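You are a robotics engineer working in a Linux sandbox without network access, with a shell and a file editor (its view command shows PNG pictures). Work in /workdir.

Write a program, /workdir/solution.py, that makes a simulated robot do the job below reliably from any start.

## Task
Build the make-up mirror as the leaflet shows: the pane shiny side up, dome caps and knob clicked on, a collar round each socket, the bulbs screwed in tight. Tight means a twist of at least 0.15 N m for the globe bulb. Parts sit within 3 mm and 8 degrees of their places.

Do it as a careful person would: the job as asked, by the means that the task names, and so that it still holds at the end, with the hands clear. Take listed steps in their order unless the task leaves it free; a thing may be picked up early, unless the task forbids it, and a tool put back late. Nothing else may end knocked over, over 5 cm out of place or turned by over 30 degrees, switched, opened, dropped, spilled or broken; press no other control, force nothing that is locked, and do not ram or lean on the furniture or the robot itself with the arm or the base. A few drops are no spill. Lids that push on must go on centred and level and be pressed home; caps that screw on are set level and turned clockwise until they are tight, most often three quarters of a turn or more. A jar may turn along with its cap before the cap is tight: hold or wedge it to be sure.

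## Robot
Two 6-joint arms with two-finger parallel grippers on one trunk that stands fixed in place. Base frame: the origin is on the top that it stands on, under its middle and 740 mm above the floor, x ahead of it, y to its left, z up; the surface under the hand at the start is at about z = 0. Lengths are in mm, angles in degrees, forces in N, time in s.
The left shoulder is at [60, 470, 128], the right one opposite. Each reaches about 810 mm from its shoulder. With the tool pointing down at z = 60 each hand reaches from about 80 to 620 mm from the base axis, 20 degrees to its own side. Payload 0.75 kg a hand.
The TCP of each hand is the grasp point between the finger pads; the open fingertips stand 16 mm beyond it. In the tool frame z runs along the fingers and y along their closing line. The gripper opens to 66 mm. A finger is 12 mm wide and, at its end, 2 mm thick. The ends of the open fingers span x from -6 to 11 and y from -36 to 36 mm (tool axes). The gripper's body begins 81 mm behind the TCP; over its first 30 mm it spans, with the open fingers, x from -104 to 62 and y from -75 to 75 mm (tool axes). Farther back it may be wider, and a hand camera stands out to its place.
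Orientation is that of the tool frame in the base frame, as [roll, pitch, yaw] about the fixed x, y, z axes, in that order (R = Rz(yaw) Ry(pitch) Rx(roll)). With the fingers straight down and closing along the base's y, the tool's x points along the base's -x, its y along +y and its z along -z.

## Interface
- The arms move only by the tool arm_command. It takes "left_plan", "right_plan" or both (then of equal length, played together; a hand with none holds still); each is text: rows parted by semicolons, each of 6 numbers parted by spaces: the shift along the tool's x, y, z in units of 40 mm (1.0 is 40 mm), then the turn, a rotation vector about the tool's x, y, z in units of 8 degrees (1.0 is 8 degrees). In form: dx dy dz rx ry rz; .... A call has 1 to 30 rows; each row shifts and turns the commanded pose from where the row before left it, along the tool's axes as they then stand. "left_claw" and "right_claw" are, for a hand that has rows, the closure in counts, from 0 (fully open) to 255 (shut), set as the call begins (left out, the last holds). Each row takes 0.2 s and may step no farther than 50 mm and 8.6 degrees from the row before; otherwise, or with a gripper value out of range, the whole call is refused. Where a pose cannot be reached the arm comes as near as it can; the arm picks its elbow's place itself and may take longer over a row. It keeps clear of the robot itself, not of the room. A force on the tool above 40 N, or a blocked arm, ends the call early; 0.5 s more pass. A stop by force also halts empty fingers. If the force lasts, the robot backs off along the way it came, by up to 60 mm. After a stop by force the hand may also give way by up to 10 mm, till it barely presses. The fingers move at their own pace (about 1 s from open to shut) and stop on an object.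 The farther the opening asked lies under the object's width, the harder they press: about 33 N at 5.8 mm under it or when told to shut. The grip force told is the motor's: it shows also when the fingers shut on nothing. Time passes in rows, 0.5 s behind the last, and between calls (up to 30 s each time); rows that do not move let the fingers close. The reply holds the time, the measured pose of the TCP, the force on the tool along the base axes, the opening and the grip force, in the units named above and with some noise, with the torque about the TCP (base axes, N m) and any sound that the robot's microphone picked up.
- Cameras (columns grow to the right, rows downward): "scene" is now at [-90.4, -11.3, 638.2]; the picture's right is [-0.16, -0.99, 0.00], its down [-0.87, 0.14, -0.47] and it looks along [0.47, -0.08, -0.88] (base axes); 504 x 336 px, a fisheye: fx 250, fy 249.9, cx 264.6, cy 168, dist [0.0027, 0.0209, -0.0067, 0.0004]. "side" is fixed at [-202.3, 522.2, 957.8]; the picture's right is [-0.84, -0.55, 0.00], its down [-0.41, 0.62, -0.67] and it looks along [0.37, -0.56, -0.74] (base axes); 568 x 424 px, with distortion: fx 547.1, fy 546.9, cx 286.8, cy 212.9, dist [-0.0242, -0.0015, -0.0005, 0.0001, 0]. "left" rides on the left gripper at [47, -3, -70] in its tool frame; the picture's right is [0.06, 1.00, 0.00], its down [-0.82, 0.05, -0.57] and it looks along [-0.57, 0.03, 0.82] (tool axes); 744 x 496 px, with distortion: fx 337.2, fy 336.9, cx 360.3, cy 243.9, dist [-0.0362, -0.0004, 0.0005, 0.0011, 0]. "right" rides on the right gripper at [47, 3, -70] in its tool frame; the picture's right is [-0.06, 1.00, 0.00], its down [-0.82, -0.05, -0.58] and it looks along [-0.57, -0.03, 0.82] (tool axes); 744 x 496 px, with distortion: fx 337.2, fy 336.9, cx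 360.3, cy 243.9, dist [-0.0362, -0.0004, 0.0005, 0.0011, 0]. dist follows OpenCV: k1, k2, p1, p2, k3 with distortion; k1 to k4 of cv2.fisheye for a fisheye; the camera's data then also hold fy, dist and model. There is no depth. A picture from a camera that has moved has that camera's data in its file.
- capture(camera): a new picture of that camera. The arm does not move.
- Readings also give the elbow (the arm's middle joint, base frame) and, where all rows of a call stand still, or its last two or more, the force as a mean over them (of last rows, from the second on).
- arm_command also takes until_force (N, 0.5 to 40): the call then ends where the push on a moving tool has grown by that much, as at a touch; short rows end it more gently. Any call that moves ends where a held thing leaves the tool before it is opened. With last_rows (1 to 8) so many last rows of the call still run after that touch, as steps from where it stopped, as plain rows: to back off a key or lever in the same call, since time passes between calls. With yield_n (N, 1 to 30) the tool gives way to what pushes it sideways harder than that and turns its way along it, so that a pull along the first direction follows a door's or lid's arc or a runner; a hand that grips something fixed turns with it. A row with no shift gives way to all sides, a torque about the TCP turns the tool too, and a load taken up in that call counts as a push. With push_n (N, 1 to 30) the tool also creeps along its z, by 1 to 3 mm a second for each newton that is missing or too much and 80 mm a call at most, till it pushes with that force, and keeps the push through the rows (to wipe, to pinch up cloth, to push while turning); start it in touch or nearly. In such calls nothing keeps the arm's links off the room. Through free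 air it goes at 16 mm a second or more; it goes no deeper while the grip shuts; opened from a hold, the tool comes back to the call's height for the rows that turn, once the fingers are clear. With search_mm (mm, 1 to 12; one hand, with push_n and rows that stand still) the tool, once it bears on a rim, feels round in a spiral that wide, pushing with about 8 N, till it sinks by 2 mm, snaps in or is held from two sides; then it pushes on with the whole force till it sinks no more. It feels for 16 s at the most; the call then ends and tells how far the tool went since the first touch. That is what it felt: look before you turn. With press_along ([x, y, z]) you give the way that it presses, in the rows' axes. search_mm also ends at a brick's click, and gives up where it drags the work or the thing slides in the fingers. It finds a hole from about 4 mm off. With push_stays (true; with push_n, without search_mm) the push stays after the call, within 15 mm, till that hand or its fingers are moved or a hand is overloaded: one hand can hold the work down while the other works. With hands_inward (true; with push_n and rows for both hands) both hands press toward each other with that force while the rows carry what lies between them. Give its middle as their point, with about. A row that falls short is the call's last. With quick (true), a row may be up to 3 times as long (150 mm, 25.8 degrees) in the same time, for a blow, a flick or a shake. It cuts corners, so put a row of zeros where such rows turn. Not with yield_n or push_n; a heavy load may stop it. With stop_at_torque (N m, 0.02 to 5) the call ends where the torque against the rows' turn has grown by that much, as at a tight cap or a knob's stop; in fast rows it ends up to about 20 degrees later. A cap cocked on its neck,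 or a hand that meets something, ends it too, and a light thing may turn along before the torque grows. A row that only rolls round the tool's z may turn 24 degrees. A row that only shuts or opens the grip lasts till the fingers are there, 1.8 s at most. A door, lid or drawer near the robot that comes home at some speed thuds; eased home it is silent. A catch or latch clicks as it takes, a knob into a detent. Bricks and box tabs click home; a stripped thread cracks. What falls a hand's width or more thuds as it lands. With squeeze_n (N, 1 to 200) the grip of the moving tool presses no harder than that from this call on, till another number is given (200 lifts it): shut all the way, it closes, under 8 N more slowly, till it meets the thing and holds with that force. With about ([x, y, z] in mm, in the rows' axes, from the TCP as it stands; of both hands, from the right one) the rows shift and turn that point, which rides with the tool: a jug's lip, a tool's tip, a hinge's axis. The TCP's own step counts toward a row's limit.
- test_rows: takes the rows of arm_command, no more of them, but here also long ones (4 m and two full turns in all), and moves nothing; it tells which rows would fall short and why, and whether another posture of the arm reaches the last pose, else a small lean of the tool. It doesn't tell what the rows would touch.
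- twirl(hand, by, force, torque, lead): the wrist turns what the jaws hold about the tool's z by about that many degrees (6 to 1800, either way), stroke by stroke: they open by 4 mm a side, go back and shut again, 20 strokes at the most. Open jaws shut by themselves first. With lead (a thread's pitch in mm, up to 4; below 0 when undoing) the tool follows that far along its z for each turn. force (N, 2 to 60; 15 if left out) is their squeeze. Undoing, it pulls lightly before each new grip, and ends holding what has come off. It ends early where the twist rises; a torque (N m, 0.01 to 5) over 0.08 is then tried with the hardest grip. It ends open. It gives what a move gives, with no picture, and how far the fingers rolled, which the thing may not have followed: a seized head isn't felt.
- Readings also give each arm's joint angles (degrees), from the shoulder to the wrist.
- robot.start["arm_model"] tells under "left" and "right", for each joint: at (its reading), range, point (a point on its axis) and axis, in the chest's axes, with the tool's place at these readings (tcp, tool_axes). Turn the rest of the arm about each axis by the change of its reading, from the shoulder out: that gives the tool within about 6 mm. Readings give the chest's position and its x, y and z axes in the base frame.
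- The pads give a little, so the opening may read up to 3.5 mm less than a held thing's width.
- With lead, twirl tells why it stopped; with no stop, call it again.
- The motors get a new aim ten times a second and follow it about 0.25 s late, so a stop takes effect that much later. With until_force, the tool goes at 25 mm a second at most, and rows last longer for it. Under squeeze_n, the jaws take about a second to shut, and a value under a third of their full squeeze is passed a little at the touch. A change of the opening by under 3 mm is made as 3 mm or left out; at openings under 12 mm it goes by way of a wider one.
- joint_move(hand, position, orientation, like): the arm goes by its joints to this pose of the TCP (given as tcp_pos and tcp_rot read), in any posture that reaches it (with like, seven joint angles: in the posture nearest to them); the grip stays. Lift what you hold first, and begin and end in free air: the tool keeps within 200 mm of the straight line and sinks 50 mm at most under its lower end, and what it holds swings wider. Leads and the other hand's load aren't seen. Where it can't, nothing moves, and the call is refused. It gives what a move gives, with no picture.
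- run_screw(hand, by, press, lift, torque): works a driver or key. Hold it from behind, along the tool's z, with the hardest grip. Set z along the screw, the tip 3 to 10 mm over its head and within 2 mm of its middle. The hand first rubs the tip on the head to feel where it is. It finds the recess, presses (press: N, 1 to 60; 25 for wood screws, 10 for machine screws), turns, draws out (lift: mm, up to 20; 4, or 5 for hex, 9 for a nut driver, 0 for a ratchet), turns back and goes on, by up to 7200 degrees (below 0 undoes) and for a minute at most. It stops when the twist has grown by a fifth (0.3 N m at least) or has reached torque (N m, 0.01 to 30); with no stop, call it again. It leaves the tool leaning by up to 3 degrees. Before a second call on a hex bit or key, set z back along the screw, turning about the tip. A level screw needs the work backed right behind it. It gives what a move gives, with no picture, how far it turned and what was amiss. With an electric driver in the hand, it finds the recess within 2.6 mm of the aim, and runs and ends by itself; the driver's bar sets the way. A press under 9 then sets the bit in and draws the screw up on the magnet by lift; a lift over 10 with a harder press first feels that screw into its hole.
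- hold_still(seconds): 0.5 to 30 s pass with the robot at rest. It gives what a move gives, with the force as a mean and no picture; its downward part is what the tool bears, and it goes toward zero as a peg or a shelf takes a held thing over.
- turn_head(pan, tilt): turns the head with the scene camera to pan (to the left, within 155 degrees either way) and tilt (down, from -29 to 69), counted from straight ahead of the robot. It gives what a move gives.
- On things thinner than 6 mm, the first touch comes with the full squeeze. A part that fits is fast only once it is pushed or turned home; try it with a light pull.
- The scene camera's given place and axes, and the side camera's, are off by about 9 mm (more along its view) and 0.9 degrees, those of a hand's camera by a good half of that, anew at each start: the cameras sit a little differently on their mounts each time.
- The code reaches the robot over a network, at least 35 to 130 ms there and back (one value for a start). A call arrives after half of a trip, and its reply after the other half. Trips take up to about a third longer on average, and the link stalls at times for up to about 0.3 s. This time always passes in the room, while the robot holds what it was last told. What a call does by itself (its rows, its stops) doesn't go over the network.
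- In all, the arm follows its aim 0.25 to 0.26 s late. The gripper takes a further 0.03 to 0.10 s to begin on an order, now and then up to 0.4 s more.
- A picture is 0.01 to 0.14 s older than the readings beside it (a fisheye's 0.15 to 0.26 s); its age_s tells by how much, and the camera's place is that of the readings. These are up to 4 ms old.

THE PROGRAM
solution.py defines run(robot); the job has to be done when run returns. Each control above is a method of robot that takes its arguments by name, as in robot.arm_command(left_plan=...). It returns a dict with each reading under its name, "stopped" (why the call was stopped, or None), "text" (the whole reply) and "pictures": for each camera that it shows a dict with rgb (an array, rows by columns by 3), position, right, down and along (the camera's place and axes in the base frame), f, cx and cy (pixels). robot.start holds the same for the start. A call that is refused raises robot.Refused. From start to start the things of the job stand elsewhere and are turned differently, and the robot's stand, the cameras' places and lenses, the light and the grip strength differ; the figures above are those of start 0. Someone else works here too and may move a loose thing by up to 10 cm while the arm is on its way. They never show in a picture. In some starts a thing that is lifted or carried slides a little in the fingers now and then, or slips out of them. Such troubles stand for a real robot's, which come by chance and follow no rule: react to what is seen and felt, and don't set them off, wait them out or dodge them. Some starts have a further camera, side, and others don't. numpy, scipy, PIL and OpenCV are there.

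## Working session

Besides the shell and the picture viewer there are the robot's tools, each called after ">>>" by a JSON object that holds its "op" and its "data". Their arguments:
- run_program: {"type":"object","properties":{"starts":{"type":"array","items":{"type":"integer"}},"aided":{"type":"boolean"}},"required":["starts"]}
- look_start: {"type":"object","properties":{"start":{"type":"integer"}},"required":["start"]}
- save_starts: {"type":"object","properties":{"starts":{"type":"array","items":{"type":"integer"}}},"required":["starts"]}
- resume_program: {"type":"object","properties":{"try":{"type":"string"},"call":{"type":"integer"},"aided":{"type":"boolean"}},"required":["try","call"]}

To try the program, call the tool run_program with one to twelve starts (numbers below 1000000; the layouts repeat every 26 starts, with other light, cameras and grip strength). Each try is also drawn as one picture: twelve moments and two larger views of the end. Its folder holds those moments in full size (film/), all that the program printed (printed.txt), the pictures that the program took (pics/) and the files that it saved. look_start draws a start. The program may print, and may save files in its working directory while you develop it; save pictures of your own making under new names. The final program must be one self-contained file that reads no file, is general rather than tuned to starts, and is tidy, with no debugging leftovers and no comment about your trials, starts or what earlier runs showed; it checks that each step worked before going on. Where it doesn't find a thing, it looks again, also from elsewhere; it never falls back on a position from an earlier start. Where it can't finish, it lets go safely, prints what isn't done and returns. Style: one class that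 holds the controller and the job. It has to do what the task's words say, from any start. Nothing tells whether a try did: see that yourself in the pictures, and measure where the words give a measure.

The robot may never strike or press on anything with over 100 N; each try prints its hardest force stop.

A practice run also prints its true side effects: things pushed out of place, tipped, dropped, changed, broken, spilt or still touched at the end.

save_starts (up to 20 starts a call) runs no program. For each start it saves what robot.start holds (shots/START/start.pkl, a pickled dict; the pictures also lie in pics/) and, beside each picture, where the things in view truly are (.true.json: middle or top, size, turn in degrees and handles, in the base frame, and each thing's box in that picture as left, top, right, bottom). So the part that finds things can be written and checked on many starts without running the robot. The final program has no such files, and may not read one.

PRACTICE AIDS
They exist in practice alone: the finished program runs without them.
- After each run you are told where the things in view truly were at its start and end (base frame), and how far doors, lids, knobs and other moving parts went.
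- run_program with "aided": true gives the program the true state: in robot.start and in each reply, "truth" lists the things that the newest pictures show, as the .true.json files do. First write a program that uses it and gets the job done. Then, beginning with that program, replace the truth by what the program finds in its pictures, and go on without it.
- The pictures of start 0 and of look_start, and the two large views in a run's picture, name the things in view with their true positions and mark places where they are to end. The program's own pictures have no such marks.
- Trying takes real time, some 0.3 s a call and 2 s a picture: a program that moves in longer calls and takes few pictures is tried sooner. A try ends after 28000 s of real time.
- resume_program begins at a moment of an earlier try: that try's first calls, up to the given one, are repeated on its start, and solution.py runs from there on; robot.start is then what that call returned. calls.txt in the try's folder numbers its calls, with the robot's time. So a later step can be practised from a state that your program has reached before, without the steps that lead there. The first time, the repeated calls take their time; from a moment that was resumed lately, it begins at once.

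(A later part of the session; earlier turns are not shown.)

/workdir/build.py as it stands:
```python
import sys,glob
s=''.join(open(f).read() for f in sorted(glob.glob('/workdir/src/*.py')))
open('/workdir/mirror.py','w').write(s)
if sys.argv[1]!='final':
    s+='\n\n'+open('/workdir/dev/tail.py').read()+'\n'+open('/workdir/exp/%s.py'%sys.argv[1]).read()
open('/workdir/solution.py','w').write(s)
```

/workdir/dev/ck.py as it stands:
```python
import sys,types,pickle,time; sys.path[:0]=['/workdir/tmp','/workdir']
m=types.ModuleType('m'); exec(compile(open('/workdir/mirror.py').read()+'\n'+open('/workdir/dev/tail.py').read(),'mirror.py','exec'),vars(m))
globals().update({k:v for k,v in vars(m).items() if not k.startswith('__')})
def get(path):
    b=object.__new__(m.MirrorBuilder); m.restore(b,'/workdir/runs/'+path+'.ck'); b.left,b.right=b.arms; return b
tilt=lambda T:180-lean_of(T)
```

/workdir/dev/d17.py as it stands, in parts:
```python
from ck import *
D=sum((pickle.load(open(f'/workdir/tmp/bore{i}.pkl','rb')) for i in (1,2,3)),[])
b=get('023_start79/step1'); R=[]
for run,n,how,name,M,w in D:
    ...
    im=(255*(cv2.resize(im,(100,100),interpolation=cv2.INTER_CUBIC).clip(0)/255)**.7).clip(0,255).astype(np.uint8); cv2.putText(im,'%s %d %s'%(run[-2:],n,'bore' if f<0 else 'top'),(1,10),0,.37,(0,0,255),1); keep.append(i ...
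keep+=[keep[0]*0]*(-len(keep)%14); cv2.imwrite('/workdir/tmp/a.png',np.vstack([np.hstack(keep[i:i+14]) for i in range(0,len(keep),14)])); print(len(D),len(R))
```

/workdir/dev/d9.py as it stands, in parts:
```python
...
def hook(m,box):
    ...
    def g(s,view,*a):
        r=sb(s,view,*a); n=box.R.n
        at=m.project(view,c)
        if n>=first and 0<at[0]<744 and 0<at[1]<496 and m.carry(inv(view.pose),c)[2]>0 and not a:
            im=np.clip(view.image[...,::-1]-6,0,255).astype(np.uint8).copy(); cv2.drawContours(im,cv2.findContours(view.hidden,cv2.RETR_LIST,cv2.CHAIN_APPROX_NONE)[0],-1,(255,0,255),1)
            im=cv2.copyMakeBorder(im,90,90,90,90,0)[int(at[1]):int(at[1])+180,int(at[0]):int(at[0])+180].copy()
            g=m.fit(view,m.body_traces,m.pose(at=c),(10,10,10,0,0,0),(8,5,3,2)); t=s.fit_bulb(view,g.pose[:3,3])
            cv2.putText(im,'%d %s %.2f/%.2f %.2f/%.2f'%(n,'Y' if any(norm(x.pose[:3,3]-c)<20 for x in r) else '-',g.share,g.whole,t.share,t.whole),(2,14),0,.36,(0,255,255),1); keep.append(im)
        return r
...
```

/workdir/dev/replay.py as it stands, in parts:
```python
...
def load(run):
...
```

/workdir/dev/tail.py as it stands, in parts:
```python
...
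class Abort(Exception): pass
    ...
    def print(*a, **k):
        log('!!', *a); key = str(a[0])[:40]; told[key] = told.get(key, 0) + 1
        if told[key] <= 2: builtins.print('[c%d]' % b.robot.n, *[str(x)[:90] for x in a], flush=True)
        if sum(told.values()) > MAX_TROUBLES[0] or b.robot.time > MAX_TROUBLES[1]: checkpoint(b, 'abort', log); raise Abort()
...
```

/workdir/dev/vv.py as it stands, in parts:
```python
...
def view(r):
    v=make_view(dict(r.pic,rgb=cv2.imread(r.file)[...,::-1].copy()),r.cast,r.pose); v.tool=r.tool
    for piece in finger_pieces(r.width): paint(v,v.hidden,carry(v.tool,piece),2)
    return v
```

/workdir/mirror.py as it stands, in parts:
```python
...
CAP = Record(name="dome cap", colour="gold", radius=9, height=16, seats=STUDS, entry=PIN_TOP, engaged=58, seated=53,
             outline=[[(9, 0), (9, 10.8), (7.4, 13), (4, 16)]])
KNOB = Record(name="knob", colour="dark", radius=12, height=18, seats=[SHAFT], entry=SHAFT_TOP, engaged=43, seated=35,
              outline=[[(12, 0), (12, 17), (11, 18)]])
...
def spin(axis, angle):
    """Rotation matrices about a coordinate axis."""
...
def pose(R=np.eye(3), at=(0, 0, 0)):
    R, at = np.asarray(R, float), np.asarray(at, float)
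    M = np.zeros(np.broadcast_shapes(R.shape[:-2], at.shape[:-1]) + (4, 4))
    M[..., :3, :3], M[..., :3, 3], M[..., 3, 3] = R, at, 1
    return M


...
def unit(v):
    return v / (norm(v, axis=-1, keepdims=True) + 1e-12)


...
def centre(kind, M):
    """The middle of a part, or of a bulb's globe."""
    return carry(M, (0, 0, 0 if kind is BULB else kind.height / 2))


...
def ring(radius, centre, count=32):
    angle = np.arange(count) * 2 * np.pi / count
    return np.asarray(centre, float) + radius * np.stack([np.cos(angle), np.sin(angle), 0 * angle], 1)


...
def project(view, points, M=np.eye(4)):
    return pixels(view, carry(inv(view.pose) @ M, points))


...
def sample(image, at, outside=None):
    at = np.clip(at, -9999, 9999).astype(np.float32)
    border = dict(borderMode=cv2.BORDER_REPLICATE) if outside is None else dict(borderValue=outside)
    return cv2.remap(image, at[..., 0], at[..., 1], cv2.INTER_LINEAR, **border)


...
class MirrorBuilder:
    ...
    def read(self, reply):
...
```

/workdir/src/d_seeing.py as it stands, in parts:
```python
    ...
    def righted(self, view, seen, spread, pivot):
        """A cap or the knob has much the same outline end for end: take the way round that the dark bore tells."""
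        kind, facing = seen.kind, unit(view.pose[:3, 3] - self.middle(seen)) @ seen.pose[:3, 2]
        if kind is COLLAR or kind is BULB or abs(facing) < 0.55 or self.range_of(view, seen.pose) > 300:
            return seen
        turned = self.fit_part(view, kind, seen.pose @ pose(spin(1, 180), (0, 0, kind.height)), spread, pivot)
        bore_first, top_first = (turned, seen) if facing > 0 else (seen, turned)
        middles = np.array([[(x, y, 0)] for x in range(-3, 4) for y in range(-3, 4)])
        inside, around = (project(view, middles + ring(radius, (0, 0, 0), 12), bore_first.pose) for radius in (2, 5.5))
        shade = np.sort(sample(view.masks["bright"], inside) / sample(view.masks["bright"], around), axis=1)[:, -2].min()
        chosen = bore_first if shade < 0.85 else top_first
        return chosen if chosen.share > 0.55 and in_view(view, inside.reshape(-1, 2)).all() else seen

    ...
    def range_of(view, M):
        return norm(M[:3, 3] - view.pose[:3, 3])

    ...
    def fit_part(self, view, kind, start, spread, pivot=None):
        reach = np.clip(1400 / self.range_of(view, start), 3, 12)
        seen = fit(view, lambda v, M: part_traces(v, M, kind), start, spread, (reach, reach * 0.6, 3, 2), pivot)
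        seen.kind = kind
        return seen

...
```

```bash
cd /workdir; sed -n 260,460p src/e_parts.py; cat src/z_job.py
```

```text
        """Look at the part from close by, take it and lift it; false if it lies otherwise than the plan had it."""
        arm, kind, width = grasp.arm, grasp.part.kind, grasp.width
        part, tool = self.close_in(grasp, grasp.tool @ shift(0, 0, -HOVER), width)
        if tool is None:
            return False
        point = carry(inv(tool), part.pose[:3, 3])
        self.settle(arm, tool @ shift(0, 0, -20), point, 2.5, 4)
        self.settle(arm, tool, point, 1.3)
        held = Record(kind=kind, grip=squared(kind, inv(self.tool(arm)) @ part.pose), origin=part.pose, tries=0)
        self.set_fingers(arm, 0, squeeze_n=FULL_SQUEEZE)
        self.forget(part)
        if not self.holds(arm, span(kind, held.grip)):
            closed_to = arm.width
            self.set_fingers(arm, width)
            raise RuntimeError("the fingers closed to %.0f mm, not on the %s" % (closed_to, kind.name))
        arm.held = held
        self.rise(arm, 55)
        return True

    @staticmethod
    def holds(arm, size=None):
        """Whether the fingers have stopped on a thing of this size, or else on what the hand is taken to hold."""
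        size = size or span(arm.held.kind, arm.held.grip)
        return abs(arm.width - size + 1.5) < min(size / 2, 4.5)

    def measure_grip(self, arm, view):
        """Find how the held part lies in the fingers now; gives the pieces of its body."""
        kind = arm.held.kind
        if not self.holds(arm):
            raise RuntimeError("the %s has slipped out" % kind.name)
        start = view.tool @ arm.held.grip
        pivot = pose(view.tool[:3, :3], centre(kind, start))
        slides = [(0, 0, 0), (0, 0, 4), (4, 0, 0), (-4, 0, 0), (0, 12, 0), (0, -12, 0), (0, 0, -4), (0, 0, 8)]
        slides += [(0, turn, 0) for turn in (25, -25, 40, -40, 60, -60)]
        starts = [pivot @ pose(spin(1, turn), (x, 0, z)) @ inv(pivot) @ start for x, turn, z in slides]
        spread = (3, 0.7, 3, 6, 10, 6) if kind is BULB else (2, 0.5, 2, 1, 4, 0)
        seen = self.righted(view, self.track(view, kind, starts, spread, pivot), spread, pivot)
        if seen.share < 0.5:
            raise RuntimeError("the %s is not seen well in the fingers" % kind.name)
        arm.held.grip = inv(view.tool) @ seen.pose
        return self.bodies(view, kind, seen.pose)

    def aim(self, arm, place):
        """Measure both the frame and the grip over a seat, and give the tool pose with the part at the seat's entry."""
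        kind, view = arm.held.kind, self.look(arm)
        frame = self.measure_frame(view, self.measure_grip(arm, view))
        R = turn_onto(place.tool[:3, :3] @ arm.held.grip[:3, 2], frame[:3, 2]) @ place.tool[:3, :3]
        return pose(R, carry(frame, np.r_[kind.seats[place.seat], kind.entry]) - R @ arm.held.grip[:3, 3])

    def let_go(self, arm):
        self.set_fingers(arm, 2 * arm.held.kind.radius + 12)
        arm.held = None
        self.rise(arm, HOVER)

    def click(self, arm, point):
        """Push down harder and harder until a snap is heard, and let up again.

        Each joint is led by just what it gives, so that the tool neither leans nor pushes sideways.
        """
        leads = forward(arm.q - np.outer(CLICK_FORCES, joint_give(arm.q + arm.offset, point)))[0]
        lowest, step = carry(self.tool(arm), point)[2] - 6, 0
        while not self.snapped and step + 1 < len(leads) and carry(self.tool(arm), point)[2] > lowest:
            if self.command(arm, rows_between(leads[step:step + 2]) + [np.zeros(6)] * 2)["stopped"]:
                return
            step += 1
        self.command(arm, rows_between(leads[step::-1]) + [np.zeros(6)])

    def hover(self, arm, tool):
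        """Joint angles with the held part over its seat, drawn back so that it hides as little of the seat as may be."""
        kind, grip = arm.held.kind, arm.held.grip
        above = lifted(tool, kind.entry + 20 - (tool @ grip)[2, 3])
        back = -unit(above[:3, 0] * (1, 1, 0)) * kind.radius * (kind is not BULB)
        q = self.joints(arm, pose(at=np.outer((1, 0.5, 0), back)) @ above)
        free = np.isfinite(self.crowding(arm, q, self.obstacles(), arm.width))
        return q[free.argmax() if free.any() else -1]

    def insert(self, arm, place):
        """Feel the held part into its seat and let go of it; caps and the knob are pressed until they click.

        A part that has turned in the fingers is kept for a new plan.
        """
        kind = arm.held.kind
        bottom, clicks = kind.seated + THREAD_LENGTH * (kind is BULB), kind is CAP or kind is KNOB
        self.travel(arm, self.hover(arm, place.tool))
        entry = self.aim(arm, place)
        turn = norm(untwist(inv(entry) @ self.tool(arm))[3:])
        if turn > 10:
            return
        if turn > 4:
            self.travel(arm, self.hover(arm, entry))
            entry = self.aim(arm, place)

        def offset():
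            return (self.load_pose(arm) - entry @ arm.held.grip)[:3, 3]

        self.snapped = False
        for aside in PECKS:
            aimed = pose(at=aside) @ entry
            self.glide(arm, lifted(aimed, 9))
            self.settle(arm, lifted(aimed, 1.8), arm.held.grip[:3, 3], 0.5, 1)
            self.glide(arm, lifted(aimed, -2), pace=0.05)
            self.press(arm, 3, 8)
            if offset()[2] < -2.5:
                break
        else:
            self.press(arm, 4, 5, search_mm=4)
        if bottom + 3 < kind.entry + offset()[2] < kind.entry - 2.5:
            self.press(arm, 4, 12)
        entered = kind.entry + offset()[2] < kind.engaged and norm(offset()[:2]) < (5 if clicks else 9)
        if entered and clicks:
            self.click(arm, arm.held.grip[:3, 3])
        if not self.snapped and (not entered or clicks and norm(offset()[:2]) > 4):
            raise RuntimeError("the %s does not enter its seat" % kind.name)
        part = self.note_fitted(kind, place.seat, bottom)
        part.done = clicks and self.snapped
        self.let_go(arm)
        if kind is not BULB and not part.done:
            self.inspect(arm, self.look(arm), part)

    def inspect(self, arm, view, part):
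        """See how a part lies that was left at its seat. It is done, or gets pressed home, or counts as loose again."""
        kind = part.kind
        frame = self.measure_frame(view, self.bodies(view, kind, self.seat_pose(part)))
        home = frame @ shift(*kind.seats[part.seat], kind.seated)
        seen = best_fit([fit(view, lambda v, M: body_traces(v, M, kind), lifted(home, up), (0.5, 0.5, 2, 1, 1, 0), (6, 4, 3, 2))
                         for up in (0, 3, 6)])
        off = carry(inv(home), seen.pose[:3, 3]) if seen.share > 0.6 and seen.count > 15 else np.full(3, np.inf)
        part.tries += 1
        if norm(off[:2]) < 2.5 and lean_of(seen.pose) < 6:
            if off[2] < 2.5 and (kind is COLLAR or part.tries > 2):
                part.done = True
                return
            if kind is not COLLAR and off[2] < kind.engaged - kind.seated + 1 and part.tries < 3:
                return self.push_home(arm, part, carry(home, (0, 0, off[2] + kind.height)))
        leans = [pose(spin(2, yaw) @ spin(1, lean)) for lean in (15, 30) for yaw in range(0, 360, 45)]
        starts = [lifted(home, up) @ shift(0, 0, 8) @ M @ shift(0, 0, -8) for M in [np.eye(4)] + leans
                  for up in np.linspace(0, kind.entry - kind.seated, 3)]
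        seen = self.track(view, kind, starts, (3, 3, 3, 6, 6, 0))
        if seen.share > 0.65 and seen.whole > 0.4:
            self.loose.append(Record(kind=kind, pose=seen.pose, doubt=500))
        elif part.tries < 4 and overlap(view, home, kind, (view.masks[kind.colour] - 0.3) * (view.hidden == 0)) >= 0:
            raise RuntimeError("it is not clear whether the %s is home" % kind.name)
        self.unfit(part)
        raise RuntimeError("the %s is not home in its seat" % kind.name)

    def note_fitted(self, kind, seat, height):
        self.fitted.append(Record(kind=kind, seat=seat, height=height, done=False, tries=0))
        return self.fitted[-1]

    def unfit(self, part):
        self.fitted = [other for other in self.fitted if other is not part]

    def push_home(self, arm, part, top):
        """Press on the top of a cap or the knob with the shut fingertips."""
        tip = FINGER_CORNERS.mean(0)
        tools, tilts = tool_poses(top + (0, 0, 3), tip, range(0, 360, 15), range(-24, 37, 6))
        cost = self.best(arm, tools, self.obstacles(skip=part), 0, up=20) + abs(tilts) / 6
        if cost.min() == np.inf:
            raise RuntimeError("the %s cannot be pressed from above" % part.kind.name)
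        tool = tools[cost.argmin()]
        lowest = min(FINGER_CORNERS * (1, 0, 1), key=lambda corner: tool[2, :3] @ corner)
        tool = tool @ pose(at=tip - lowest)
        self.snapped = False
        self.travel(arm, self.joints(arm, lifted(tool, 20)), 0)
        self.settle(arm, tool, lowest, 0.7, 1.5)
        self.press(arm, 3, 4)
        self.click(arm, lowest)
        part.done = self.snapped
        self.rise(arm, 30)

    def laying_held(self, arm, places):
        for steeper in (0, 14, 28) if arm.held.kind is BULB else (0,):
            lay = self.laying(arm, arm.held, arm.held.grip, places, steeper=steeper)
            if lay:
                return lay
        return None

    def lay_down(self, arm, lay):
        """Set the held part down on the table, once the place is seen to be free and the grip to be fit for it."""
        kind, target = arm.held.kind, lay.place.pose
        self.travel(arm, self.joints(arm, lifted(lay.tool, 40)))
        view = self.look(arm)
        self.observe(self.hiding(view, self.measure_grip(arm, view), 6))
        lay = self.laying_held(arm, [lay.place])
        if lay is None or distance_to(self.obstacles(), target[None, :3, 3])[0] < kind.radius + 6:
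            raise RuntimeError("the %s cannot be laid down here" % kind.name)
        self.travel(arm, self.joints(arm, lifted(lay.tool, 25)))
        self.settle(arm, lifted(lay.tool, 7), arm.held.grip[:3, 3], 3, 2)
        self.press(arm, 1.5, 6)
        laid = pose(target[:3, :3], np.r_[self.load_pose(arm)[:2, 3], target[2, 3]])
        self.loose.append(Record(kind=kind, pose=laid, doubt=1000))
        self.let_go(arm)
        self.observe(self.look(arm))

    # ---- The job ----

    def prepare(self):
        """Find the large things, calibrate both arms and look the table over."""
        for arm in self.arms:
            self.park(arm)
        if not self.left.calibrated:
            self.find_large_things()
        for arm in self.arms:
            if not arm.calibrated:
                self.calibrate(arm)
                if self.rack is not None and arm is self.nearest_arm(self.rack[:3, 3]):
                    self.glance(arm, self.rack[:3, 3], 330)
                self.survey(arm)
                self.park(arm)

    def search(self, places, everywhere):
        """Look for missing parts at these places, and then over the whole table, each time from other sides."""
        turn = (90, -90, 0)[self.searches % 3]
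        for place in places:
            arm = self.nearest_arm(place)
            if self.missing():
                self.glance(arm, place, 330, True, turn if everywhere else None)
        for arm in self.arms if everywhere else []:
            self.survey(arm, True, turn)
        self.searches += everywhere

    def frame_places(self):
        return [self.on_frame((x, 0), BOARD_TOP) for x in (-110, 110)]

    def unfinished(self, kind):
        return len(kind.seats) - sum(part.kind is kind and part.done for part in self.fitted)

    def fit_next(self, kind):
        """Take one step toward fitting all parts of a kind."""
        arm, lay = self.holder(), None
        if arm is None:
            for part in self.fitted:
                if not part.done:
                    return self.finish(part)
            if not any(part.kind is kind for part in self.loose) and self.searches < 6:
                self.search(self.frame_places(), True)
            for part in [part for part in self.loose if part.kind is kind is not BULB]:
                if lean_of(part.pose) > 30 and part.doubt > 280:
                    self.glance(self.nearest_arm(part.pose[:3, 3]), self.middle(part), 220)
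            plan = self.plan(kind)
            if plan is None:
                return self.drag_out(kind)
            arm, lay = plan.grasp.arm, plan.lay
            if not self.pick(plan.grasp):
                return
        arm.held.tries += 1
        place = None if lay or arm.held.tries > 4 else self.insertion(arm, arm.held, arm.held.grip)
        if place:
            self.insert(arm, place)
        else:
            self.lay_down(arm, lay or self.place_to_lay(arm))

    def finish(self, part):
        if part.kind is BULB:
            return self.screw_in(part)
        point = self.seat_pose(part)[:3, 3]
        arm = self.nearest_arm(point)
        self.park(self.other(arm))
        self.inspect(arm, self.look_at(arm, point, 190, (60, 50, 70, 40)), part)

    def place_to_lay(self, arm):
        held = arm.held
        for lean in [LYING_LEAN] if held.kind is BULB else sorted({self.resting_lean(held.kind, held.grip), 90, 180}):
            lay = self.laying_held(arm, self.resting_places(arm, held, lean))
            if lay:
                return lay
        raise RuntimeError("no place is found to lay the %s down" % held.kind.name)

    def put_away(self):
        arm = self.holder()
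        if arm.held.kind is None:
            self.return_pane(arm)
        else:
            self.lay_down(arm, self.place_to_lay(arm))

    def recover(self):
        """After a trouble: get clear, see what is still held, find the frame if it has moved, and look for what is lost."""
        arm = self.busy
        places = [self.tool(arm)[:3, 3]]
        if arm.held and not self.holds(arm):
            places.append(arm.held.origin[:3, 3])
            arm.held = None
        if places[0][2] < 200:
            self.rise(arm, 40)
        if self.frame_in_doubt:
            self.find_frame_again(self.other(self.holder()) if self.holder() else self.nearest_arm(self.frame[:3, 3]))
        if self.holder() is None and self.right.calibrated:
            self.search([place * (1, 1, 0) for place in places] + self.frame_places(), False)

    def attempt(self, step):
        """Run a step. If it goes wrong, say so and keep later plans away from where the hand was."""
        try:
            step()
            return True
        except (RuntimeError, self.robot.Refused) as trouble:
            print(trouble)
            self.shunned.append(self.tool(self.busy))
            return False

    def persist(self, step, done, tries):
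        """Repeat a step until it is done; false if that takes too many tries."""
        for _ in range(tries):
            if not done() and not self.attempt(step):
                self.attempt(self.recover)
        return done()

    def build(self):
        going = self.persist(self.prepare, lambda: self.right.calibrated, 4)
        going = going and self.persist(self.fit_pane, lambda: self.pane_fitted, 14)
        for kind in KINDS:
            going = going and self.persist(lambda: self.fit_next(kind), lambda: not self.unfinished(kind), 5 * len(kind.seats) + 12)
        self.persist(self.put_away, lambda: self.holder() is None, 3)
        for arm in self.arms:
            self.attempt(lambda: self.park(arm))
        left = ["the pane"] * (not self.pane_fitted) + ["%d %s" % (self.unfinished(kind), kind.name) for kind in KINDS
                                                        if self.unfinished(kind)]
        print("Not fitted: " + ", ".join(left) if left else "The mirror is built.")


def run(robot):
    MirrorBuilder(robot).build()
```

```bash
cd /workdir; cat src/g_pane.py; cat dev/tail.py exp/full.py exp/drops.py
```

```text
    # ---- The pane ----

    def find_pane(self):
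        """Look at the pane from above and fit its outline."""
        expected = self.pane if self.pane is not None else self.rest
        if expected is None:
            self.find_large_things()
            raise RuntimeError("the pane is not to be seen")
        arm = self.nearest_arm(expected[:3, 3])
        self.park(self.other(arm))
        view = self.look_at(arm, expected[:3, 3], 340)
        self.observe(view)
        around = self.hiding(view, map(block_points, self.frame_blocks()[:1]), 1)
        rough = search_from_above(around, 1 - 2 * view.masks["green"], REST_TOP + PANE_THICKNESS, PANE_HALF,
                                  bearing(expected[:3, 0]) + np.arange(-45, 45, 5))[0]
        starts = [M @ pose(spin(2, turn)) for M in (expected, lifted(rough, REST_TOP)) for turn in (0, 90)]
        seen = max((fit(view, pane_traces, start, (20, 20, 1, 0, 0, 5), (24, 16, 10, 6, 4, 2, 2)) for start in starts),
                   key=lambda result: result.count)
        if seen.share < 0.6 or seen.whole < 0.4:
            raise RuntimeError("the pane is not where it was")
        self.pane = self.rest = seen.pose

    @staticmethod
    def taking_poses(hold, pane):
        """Before the pane, with a finger under its edge, and with the fingers about to close on the tilted pane."""
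        edge = pane @ hold.edge
        before, under = (pane_hold(edge @ shift(x, 0, -5), hold.slew, hold.flip, 24, OPEN_WIDTH) for x in (-45, 0))
        return np.array([before, under, pane_hold(hinged(edge, hold.half + 42, 16), hold.slew, hold.flip)])

    def over_pins(self, hold, height):
        """The pane's pose, tilted, with its far holes this high over the standoffs."""
        seat = self.frame @ pose(spin(2, hold.turn), np.r_[PANE_SEAT, STANDOFF_TOP + height])
        return hinged(seat @ hold.edge, hold.span, hold.tilt) @ inv(hold.edge)

    def leaving_poses(self, hold):
        """Openings and tool poses that let the pane's near edge slide down the lower finger."""
        edge = self.frame @ pose(spin(2, hold.turn), np.r_[PANE_SEAT, STANDOFF_TOP]) @ hold.edge
        height = min(hold.span * np.sin(np.radians(hold.tilt)), 29)
        return [(width, pane_hold(edge @ shift(x, 0, z), hold.slew, hold.flip, tilt, width, depth))
                for width, x, z, tilt, depth in ((22, 2, height, 30, 28), (42, 1, 16, 42, 24), (42, -26, 16, 42, 24))]

    def carrying_way(self, arm, grip, start, end):
        """Joint angles that take the pane up, across and down, clear of things; None if there is no such way."""
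        blocks, inward = self.obstacles(skip="pane"), unit((arm.base - end)[:3, 3] * (1, 1, 0))
        for up, back in itertools.product((35, 20, 60), (0, 30, 60)):
            top = max(start[2, 3], end[2, 3]) + up
            above = [lifted(M, top - M[2, 3]) for M in (start, end)]
            corners = [start, above[0]] + [pose(at=back * inward) @ M for M in above if back] + [above[1], end]
            way = np.vstack([self.line(arm, a, b) for a, b in zip(corners, corners[1:])])
            if abs(np.diff(way, axis=0)).max() < 20:
                if self.gaps(arm, way[4:], blocks, PANE_THICKNESS, Record(kind=None, grip=grip)).min() > 3:
                    return way
        return None

    def pane_holds(self, arm, slews, places):
        """Ways to hold the pane by an edge, to lift it off its rest and to lower it on the pins, with their costs."""
        blocks, holds = self.obstacles(skip="pane"), []
        for side, along, slew, flip in itertools.product(range(4), places, slews, (-1, 1)):
            half = PANE_HALF[side % 2]
            hold = Record(arm=arm, edge=pose(spin(2, 90 * side)) @ shift(-half, along, 0), half=half, span=2 * half - 19,
                          slew=slew, flip=flip)
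            hold.grip = inv(pane_hold(hold.edge, slew, flip))
            off_balance = abs(hold.grip[0, 3] - 4)
            taking = self.taking_poses(hold, self.pane)
            if off_balance > 45 or np.isnan(self.joints(arm, taking)).any():
                continue
            cost = self.best(arm, taking, blocks, OPEN_WIDTH, up=30).mean() + off_balance / 12 + abs(slew) / 30
            for turn, tilt in itertools.product((0, 180), (10, 13, 16)) if np.isfinite(cost) else []:
                way = Record(**vars(hold), turn=turn, tilt=tilt)
                tool = self.over_pins(way, 7) @ inv(way.grip)
                way.cost = cost + tilt / 3 + self.best(arm, tool[None], blocks, PANE_THICKNESS, up=30)[0]
                for width, tool in self.leaving_poses(way) if np.isfinite(way.cost) else []:
                    way.cost += self.best(arm, tool[None], blocks, width, up=15)[0] / 3
                holds += [way] * int(np.isfinite(way.cost))
        return holds

    def pane_plan(self):
        for slews, places in (range(-45, 46, 15), (0, -20, 20, -38, 38)), (range(-50, 51, 5), range(-48, 49, 8)):
            holds = [hold for arm in self.arms for hold in self.pane_holds(arm, slews, places)]
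            for hold in sorted(holds, key=lambda hold: hold.cost):
                ends = self.taking_poses(hold, self.pane)[-1], self.over_pins(hold, 30) @ inv(hold.grip)
                if self.carrying_way(hold.arm, hold.grip, *ends) is not None:
                    return hold
        raise RuntimeError("no way is found to take the pane to the frame")

    def take_pane(self, hold):
        arm = hold.arm
        self.park(self.other(arm))
        self.travel(arm, self.joints(arm, lifted(self.taking_poses(hold, self.pane)[0], 30)), OPEN_WIDTH)
        seen = fit(self.look(arm), pane_traces, self.pane, (3, 3, 2, 0.2, 0.2, 0.7), (14, 8, 4, 2, 2))
        if seen.share < 0.5:
            raise RuntimeError("the pane is not where it was")
        self.pane = self.rest = flat(seen.pose, seen.pose[2, 3])
        before, under, closing = self.taking_poses(hold, self.pane)
        self.settle(arm, before, (0, 0, 0), 3, 1.5)
        self.glide(arm, under, pace=0.25)
        self.settle(arm, closing, (0, 0, 0), 2)
        self.set_fingers(arm, 0, squeeze_n=FULL_SQUEEZE)
        if not self.holds(arm, PANE_THICKNESS):
            self.leave_pane(arm, before, under)
            raise RuntimeError("the fingers did not close on the pane")
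        arm.held, self.pane = Record(kind=None, grip=hold.grip, hold=hold, origin=self.pane, tries=0), None

    def carry_pane(self, arm, goal):
        way = self.carrying_way(arm, arm.held.grip, self.tool(arm), goal)
        if way is None:
            raise RuntimeError("there is no free way to carry the pane")
        self.drive(arm, way, pace=0.4)

    def return_pane(self, arm):
        """Lay the held pane back on its rest."""
        hold = arm.held.hold
        slid = hold.grip @ inv(arm.held.grip)
        before, under, closing = self.taking_poses(hold, self.rest)
        self.park(self.other(arm))
        self.carry_pane(arm, lifted(closing @ slid, 15))
        self.settle(arm, closing @ slid, (0, 0, 0), 3, 2)
        arm.held, self.pane = None, self.rest
        self.leave_pane(arm, before, under)

    def leave_pane(self, arm, before, under):
        self.set_fingers(arm, OPEN_WIDTH)
        self.glide(arm, under, pace=0.2)
        self.glide(arm, before)
        self.rise(arm, 40)

    def measure_pane(self, arm, view):
        """Find the held pane against the frame in the other hand's view; gives its pose."""
        if not self.holds(arm):
            raise RuntimeError("the pane has slipped out")
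        tool, start = self.tool(arm), self.load_pose(arm)
        view = self.hiding(view, [ball(radius, carry(tool, point)) for *point, radius in gripper_balls(arm.width)], 8)
        seen = best_fit([fit(view, pane_traces, start, (8, 8, 4, 0.03, 0.03, 3), reaches, start)
                         for reaches in ((20, 14, 8, 5, 3, 2, 2), (9, 6, 4, 3, 2, 2), (4, 3, 2, 2))])
        if seen.share < 0.45 or seen.whole < 0.3:
            raise RuntimeError("the pane is not seen well in the fingers")
        outline = carry(seen.pose, np.c_[np.sign(HOLES) * PANE_HALF, np.zeros(4)])
        frame = self.measure_frame(view, [outline])
        arm.held.grip = inv(tool) @ self.frame @ inv(frame) @ seen.pose
        return self.load_pose(arm)

    def set_pane(self, arm):
        """Thread the far holes on their pins while the other hand's camera watches, then let the near edge down."""
        hold, watcher = arm.held.hold, self.other(arm)
        self.carry_pane(arm, self.over_pins(hold, 30) @ inv(arm.held.grip))
        far = HOLES[carry(inv(hold.edge), np.c_[HOLES, np.zeros(4)])[:, 0] > hold.half]
        far = np.c_[far, np.zeros(2)]
        pins = PIN_TOP - STANDOFF_TOP
        self.pane = self.load_pose(arm)
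        try:
            view = self.look_at(watcher, carry(self.over_pins(hold, pins), far.mean(0) * 0.5), 300)
        finally:
            self.pane = None
        for height in pins + 10, pins + 3, pins + 3, pins + 3, pins + 3:
            off = carry(self.measure_pane(arm, view), far) - carry(self.over_pins(hold, pins + 3), far)
            if norm(off[:, :2], axis=1).max() < 0.9 and abs(off[:, 2]).max() < 2:
                break
            self.settle(arm, self.over_pins(hold, height) @ inv(arm.held.grip), carry(arm.held.grip, far.mean(0)), 0.5, 1)
            view = self.look(watcher)
        for _ in range(2):
            self.glide(arm, self.over_pins(hold, pins - 8) @ inv(arm.held.grip), pace=0.05)
        off = carry(self.measure_pane(arm, self.look(watcher)), far) - carry(self.over_pins(hold, pins), far)
        if norm(off[:, :2], axis=1).max() > 3 or off[:, 2].mean() > -1:
            raise RuntimeError("the pane's holes have missed the pins")
        arm.held, self.pane = None, self.frame @ shift(*PANE_SEAT, STANDOFF_TOP)
        for width, tool in self.leaving_poses(hold):
            self.set_fingers(arm, width)
            self.glide(arm, tool, pace=0.2)
        self.rise(arm, 40)
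        self.park(watcher)

    def inspect_pane(self):
        """Look at the pane on the frame; it is fitted if all its holes are down on their studs."""
        arm = self.nearest_arm(self.pane[:3, 3])
        self.park(self.other(arm))
        view = self.look_at(arm, self.on_frame(PANE_SEAT, STANDOFF_TOP), 330, (60, 70, 50, 80, 40))
        seat = self.measure_frame(view) @ shift(*PANE_SEAT, STANDOFF_TOP)
        down = fit(view, pane_traces, seat, (1, 1, 0, 0, 0, 0.5), (5, 3, 2, 2))
        free = best_fit([fit(view, pane_traces, lifted(seat, up), (4, 4, 6, 3, 3, 2), (14, 8, 5, 3, 2, 2)) for up in (0, 7, 14)])
        seen = free if free.count > 1.1 * down.count else down
        if seen.share < 0.55:
            raise RuntimeError("the pane is not seen on the frame")
        holes = np.c_[HOLES, np.zeros(4)]
        if norm(carry(seen.pose, holes) - carry(seat, holes), axis=1).max() > 4:
            raise RuntimeError("the pane is not down on its standoffs")
        self.pane_fitted = True

    def fit_pane(self):
        """Take one step toward fitting the pane."""
        arm = self.holder()
        if arm and arm.held.tries < 5:
            arm.held.tries += 1
            self.set_pane(arm)
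        elif arm:
            self.return_pane(arm)
        elif self.pane is not None and self.pane[2, 3] > STANDOFF_TOP - 5:
            self.inspect_pane()
        else:
            self.find_pane()
            self.take_pane(self.pane_plan())

import pickle, time as _time, traceback, os
np.set_printoptions(precision=2, suppress=True, linewidth=200)
cv2.setNumThreads(1)
class Rec:
    def __init__(s, robot):
        s.r = robot; s.start = robot.start; s.Refused = robot.Refused; s.n = 0; s.time = robot.start['time']; s.pics = 0
        s.f = open('log.pkl', 'wb'); s.dump(('start', {}, robot.start))
    def dump(s, e):
        n, k, r = e; r = dict(r)
        if r.get('pictures'): r['pictures'] = {c: dict(p, rgb=cv2.imencode('.png', p['rgb'], [cv2.IMWRITE_PNG_COMPRESSION, 1])[1] if n == 'start' else None) for c, p in r['pictures'].items()}
        pickle.dump((n, k, r), s.f); s.f.flush()
    def __getattr__(s, n):
        f = getattr(s.r, n)
        def g(**k):
            try: r = f(**k)
            except s.Refused as e:
                s.dump((n, k, dict(refused=str(e)))); raise
            s.n += 1; s.time = r.get('time', s.time); s.pics += n == 'capture'; s.last = r; s.dump((n, k, r)); return r
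        return g
def state(b):
    d = {k: v for k, v in vars(b).items() if k != 'robot'}
    return d
def checkpoint(b, name, log=None):
    class P(pickle.Pickler):
        def persistent_id(s, o):
            for i, k in enumerate(KINDS):
                if o is k: return i
    P(open(name + '.ck', 'wb')).dump(state(b)); log('checkpoint', name) if log else say(b, 'checkpoint', name)
def restore(b, path):
    class U(pickle.Unpickler):
        def persistent_load(s, i): return KINDS[i]
    vars(b).update(U(open(path, 'rb')).load())
def say(b, *a):
    print('[%d c%d p%d]' % (b.robot.time, b.robot.n, b.robot.pics), *a, flush=True)
def parts(b):
    return ' '.join('%s(%.0f,%.0f,%.0f%s)' % (p.kind.name[:4], *p.pose[:3, 3], '|%.0f' % lean_of(p.pose) if lean_of(p.pose) > 1 else '') for p in sorted(b.loose, key=lambda p: p.kind.name))
def brief(b, arm, r):
    import re
    t = [l for l in r['text'].split('\n') if not re.match(r'(left|right)[_ ](tcp|force|ft|grip|grasp|joint|elbow|mean)|chest|head|time', l)]
    return 'F %s w %.1f %s' % (np.array(r.get(arm.name + '_mean force', r[arm.name + '_force'])), arm.width, ' '.join(t)[:260])
def where(b, arm, seat):
    return carry(b.tool(arm), arm.held.grip[:3, 3]) - b.on_frame(arm.held.kind.seats[seat])
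def resumed(robot, path):
    b = object.__new__(MirrorBuilder); restore(b, '/workdir/runs/' + path + '.ck'); b.robot = Rec(robot)
    b.left, b.right = b.arms
    b.read(robot.start if 'left_tcp_pos' in robot.start else robot.hold_still(seconds=0.5)); return b
class Abort(Exception): pass
MAX_TROUBLES = [14, 2600]
def traced(b):
    """Write a trace of the steps into trace.txt; print only troubles."""
    global print
    import builtins
    T = open('trace.txt', 'w'); B = MirrorBuilder
    def log(*a): builtins.print('[%d c%d]' % (b.robot.time, b.robot.n), *a, file=T, flush=True)
    told = {}
    def print(*a, **k):
        log('!!', *a); key = str(a[0])[:40]; told[key] = told.get(key, 0) + 1
        if told[key] <= 2: builtins.print('[c%d]' % b.robot.n, *[str(x)[:90] for x in a], flush=True)
        if sum(told.values()) > MAX_TROUBLES[0] or b.robot.time > MAX_TROUBLES[1]: checkpoint(b, 'abort', log); raise Abort()
    def wrap(name, text):
        f = getattr(B, name)
        def g(s, *a, **k):
            r = f(s, *a, **k)
            try: log(name, text(r, *a, **k))
            except Exception as e: log(name, 'log error', repr(e))
            return r
        setattr(B, name, g)
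    def rel(arm):
        p = b.load_pose(arm)[:3, 3]
        if arm.held.kind is None: return p
        d = [p - b.on_frame(x) for x in arm.held.kind.seats]; return min(d, key=norm)
    tl = lambda T_: 180 - lean_of(T_)
    wrap('plan', lambda r, kind: 'none' if r is None else '%s %s at %s lean %.0f tilt %.0f cost %.1f %s' % (kind.name, r.grasp.arm.name, r.grasp.part.pose[:3, 3].round(), lean_of(r.grasp.part.pose), tl(r.grasp.tool), r.cost, 'relay %s' % r.lay.place.pose[:3, 3] if r.lay else ''))
    wrap('drag_out', lambda r, kind: parts(b)); wrap('glance', lambda r, arm, p, d, *a, **k: '%s %s' % (d, parts(b) if d < 300 else ''))
    wrap('pick', lambda r, g: '%s w %.1f' % (r, g.arm.width))
    wrap('measure_grip', lambda r, arm, v: '%s %s' % (arm.held.grip[:3, 3], arm.held.grip[:3, 2]))
    wrap('measure_frame', lambda r, *a: '%s %.2f' % (r[:3, 3], bearing(r[:3, 0])))
    wrap('track', lambda r, v, kind, *a: 'n %d share %.2f z %.1f lean %.1f' % (r.count, r.share, r.pose[2, 3], lean_of(r.pose)))
    wrap('settle', lambda r, arm, goal, point, *a: carry(b.tool(arm), point) - carry(goal, point))
    wrap('press', lambda r, arm, f, n, **k: '%s %s %s %s' % (f, k or '', rel(arm) if arm.held else b.tool(arm)[:3, 3], brief(b, arm, r)))
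    wrap('click', lambda r, arm, p: '%s %s' % (b.snapped, rel(arm) if arm.held else b.tool(arm)[:3, 3]))
    wrap('measure_globe', lambda r, arm, part: '%s h %.1f' % (r - b.on_frame(SOCKETS[part.seat]), part.height))
    wrap('roll', lambda r, arm, *a, **k: '%.0f %s tz %.2f' % (arm.q[5], r['stopped'] and r['stopped'][:50], r[arm.name + '_ft_torque'][2]))
    wrap('tighten', lambda r, arm: '%s %.1f %s' % (r, arm.q[5], b.robot.last[arm.name + '_ft_torque']))
    wrap('screwing_stance', lambda r, part: '%s seat %d cost %.1f %d..%d' % (r.arm.name, part.seat, r.cost, r.least, r.most))
    wrap('inspect', lambda r, arm, v, part: '%s %d done %s' % (part.kind.name, part.seat, part.done))
    wrap('insert', lambda r, arm, place: 'DONE seat %d' % place.seat); wrap('screw_in', lambda r, part: 'DONE')
    wrap('find_frame_again', lambda r, arm: '%s %.1f' % (b.frame[:3, 3], bearing(b.frame[:3, 0])))
    wrap('find_pane', lambda r: '%s %.1f' % (b.pane[:3, 3], bearing(b.pane[:3, 0])))
    wrap('pane_plan', lambda h: 'side %.0f t %.0f slew %d flip %d turn %d tilt %d c %.1f' % (bearing(h.edge[:3, 0]), inv(h.edge)[1, 3], h.slew, h.flip, h.turn, h.tilt, h.cost))
    wrap('take_pane', lambda r, h: 'w %.1f' % h.arm.width)
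    wrap('measure_pane', lambda r, arm, v: 'grip change %s far holes %s F %s' % (untwist(inv(arm.held.hold.grip) @ arm.held.grip), np.array([h_ - s_ for h_ in carry(r, np.c_[HOLES, np.zeros(4)]) for s_ in [min((b.on_frame(x) for x in STUDS), key=lambda s_: norm(s_ - h_))] if h_[2] < r[2, 3]]).ravel(), b.robot.last.get(arm.name + '_force')))
    wrap('inspect_pane', lambda r: 'DONE')
    wrap('search', lambda r, *a: parts(b)); wrap('prepare', lambda r: parts(b))
    wrap('calibrate', lambda r, arm: '%s %s %s' % (arm.name, untwist(inv(arm.shoulder) @ arm.base), arm.offset))
    f = B.persist; count = [0]
    def persist(s, *a, **k):
        checkpoint(b, 'step%d' % count[0], log); count[0] += 1
        return f(s, *a, **k)
    B.persist = persist
    return log
def run(robot):
    b = MirrorBuilder(Rec(robot)); traced(b)
    try: b.build()
    except Abort: pass
    except Exception: traceback.print_exc()
def run(robot):
    b = MirrorBuilder(Rec(robot)); log = traced(b); MAX_TROUBLES[:] = 30, 3500
    rng = np.random.default_rng(int(abs(robot.start['left_force'][0] * 1000 + robot.start['right_tcp_pos'][0] * 10)))
    pick, budget = MirrorBuilder.pick, {'dome cap': 3, 'knob': 1, 'collar': 2, 'bulb': 2}
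    def dropping(s, grasp):
        r = pick(s, grasp); arm = grasp.arm; name = grasp.part.kind.name
        if r and budget[name] and not dropped[0]:
            budget[name] -= 1; dropped[0] = True
            try: s.glide(arm, lifted(s.tool(arm), rng.uniform(-25, 5)) @ pose(spin(1, rng.uniform(-25, 25))))
            except RuntimeError: pass
            log('DROP', name, s.load_pose(arm)[:3, 3], lean_of(s.load_pose(arm)))
            s.set_fingers(arm, 66); s.set_fingers(arm, 0)
        return r
    dropped = [False]; note = MirrorBuilder.note_fitted
    def noted(s, *a): dropped[0] = False; return note(s, *a)
    MirrorBuilder.pick, MirrorBuilder.note_fitted = dropping, noted
    try: b.build()
    except Abort: pass
    except Exception: traceback.print_exc()
```

```bash
cd /workdir/dev; cat > d19.py <<'EOF'
from ck import *
D=sum((pickle.load(open(f'/workdir/tmp/bore{i}.pkl','rb')) for i in (1,2,3)),[])
b=get('023_start79/step1'); R=[]
for run,n,how,name,M,w in D:
    v=Record(**w); kind=CAP if name[0]=='d' else KNOB; v.masks['bright']=np.maximum(v.masks['bright'],.01)
    seen=Record(kind=kind,pose=M,share=.9,whole=.9); c=centre(kind,M)
    spread=(3,3,1,0,0,5) if how=='table' else (2,2,2,3,3,3); pivot=pose(at=c); view=v
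    facing = unit(view.pose[:3, 3] - c) @ seen.pose[:3, 2]
    if abs(facing)<.55 or b.range_of(view,M)>300: continue
    turned = b.fit_part(view, kind, seen.pose @ pose(spin(1, 180), (0, 0, kind.height)), spread, pivot)
    bore_first, top_first = (turned, seen) if facing > 0 else (seen, turned)
    middles = np.array([[(x, y, 0)] for x in range(-3, 4) for y in range(-3, 4)])
    inside, around = (project(view, middles + ring(radius, (0, 0, 0), 12), bore_first.pose) for radius in (2, 5.5))
    S = np.sort(sample(view.masks["bright"], inside) / sample(view.masks["bright"], around), axis=1)
    R.append((S[:,-2].min(),S[:,-1].min(),run,n,how,name,norm(c-v.pose[:3,3]),v,facing))
R.sort(key=lambda r:r[0])
keep=[]
for s2,s1,run,n,how,name,d,v,f in R:
    if not .6<s2<.97: continue
    k=int(np.clip(6000/d,14,60)); im=np.clip(v.image[64-k:64+k,64-k:64+k,::-1]-6,0,255)
    im=(255*(cv2.resize(im,(100,100),interpolation=cv2.INTER_CUBIC).clip(0)/255)**.7).clip(0,255).astype(np.uint8); cv2.putText(im,'%.2f %.2f'%(s2,s1),(1,10),0,.4,(0,0,255),1); keep.append(im)
print(len(R),len(keep),np.histogram([r[0] for r in R],np.arange(0,1.3,.05))[0])
keep=keep[:70]
keep+=[keep[0]*0]*(-len(keep)%14); cv2.imwrite('/workdir/tmp/a.png',np.vstack([np.hstack(keep[i:i+14]) for i in range(0,len(keep),14)]))
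EOF
OMP_NUM_THREADS=1 python d19.py
```

```text
388 15 [ 0  1  3  5 10  3  7  3  3  0  0  4  2  3  1  0  1  0  2 34 73 50 50 49 49]
```

View /workdir/tmp/a.png

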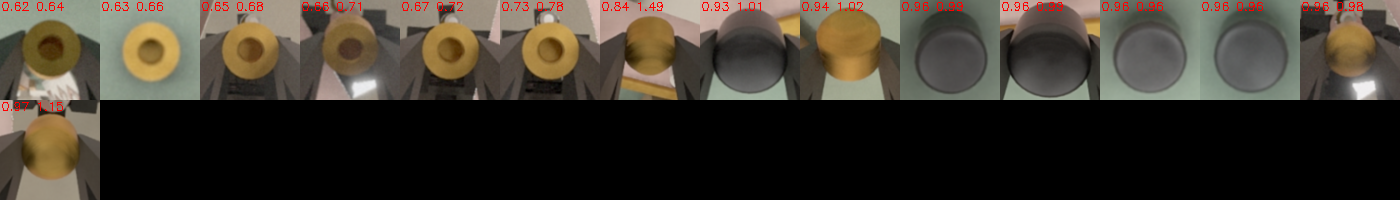

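```bash
cd /workdir; python - <<'EOF'
p='src/d_seeing.py'; s=open(p).read()
old='''        shade = np.sort(sample(view.masks["bright"], inside) / sample(view.masks["bright"], around), axis=1)[:, -2].min()
        chosen = bore_first if shade < 0.85 else top_first
'''
new='''        shade = (sample(view.masks["bright"], inside) / sample(view.masks["bright"], around)).max(1).min()
        chosen = bore_first if shade < 0.87 else top_first
'''
assert old in s
open(p,'w').write(s.replace(old,new))
EOF
python build.py drops; cd dev; OMP_NUM_THREADS=1 python d17.py
```

```text
614 43
```

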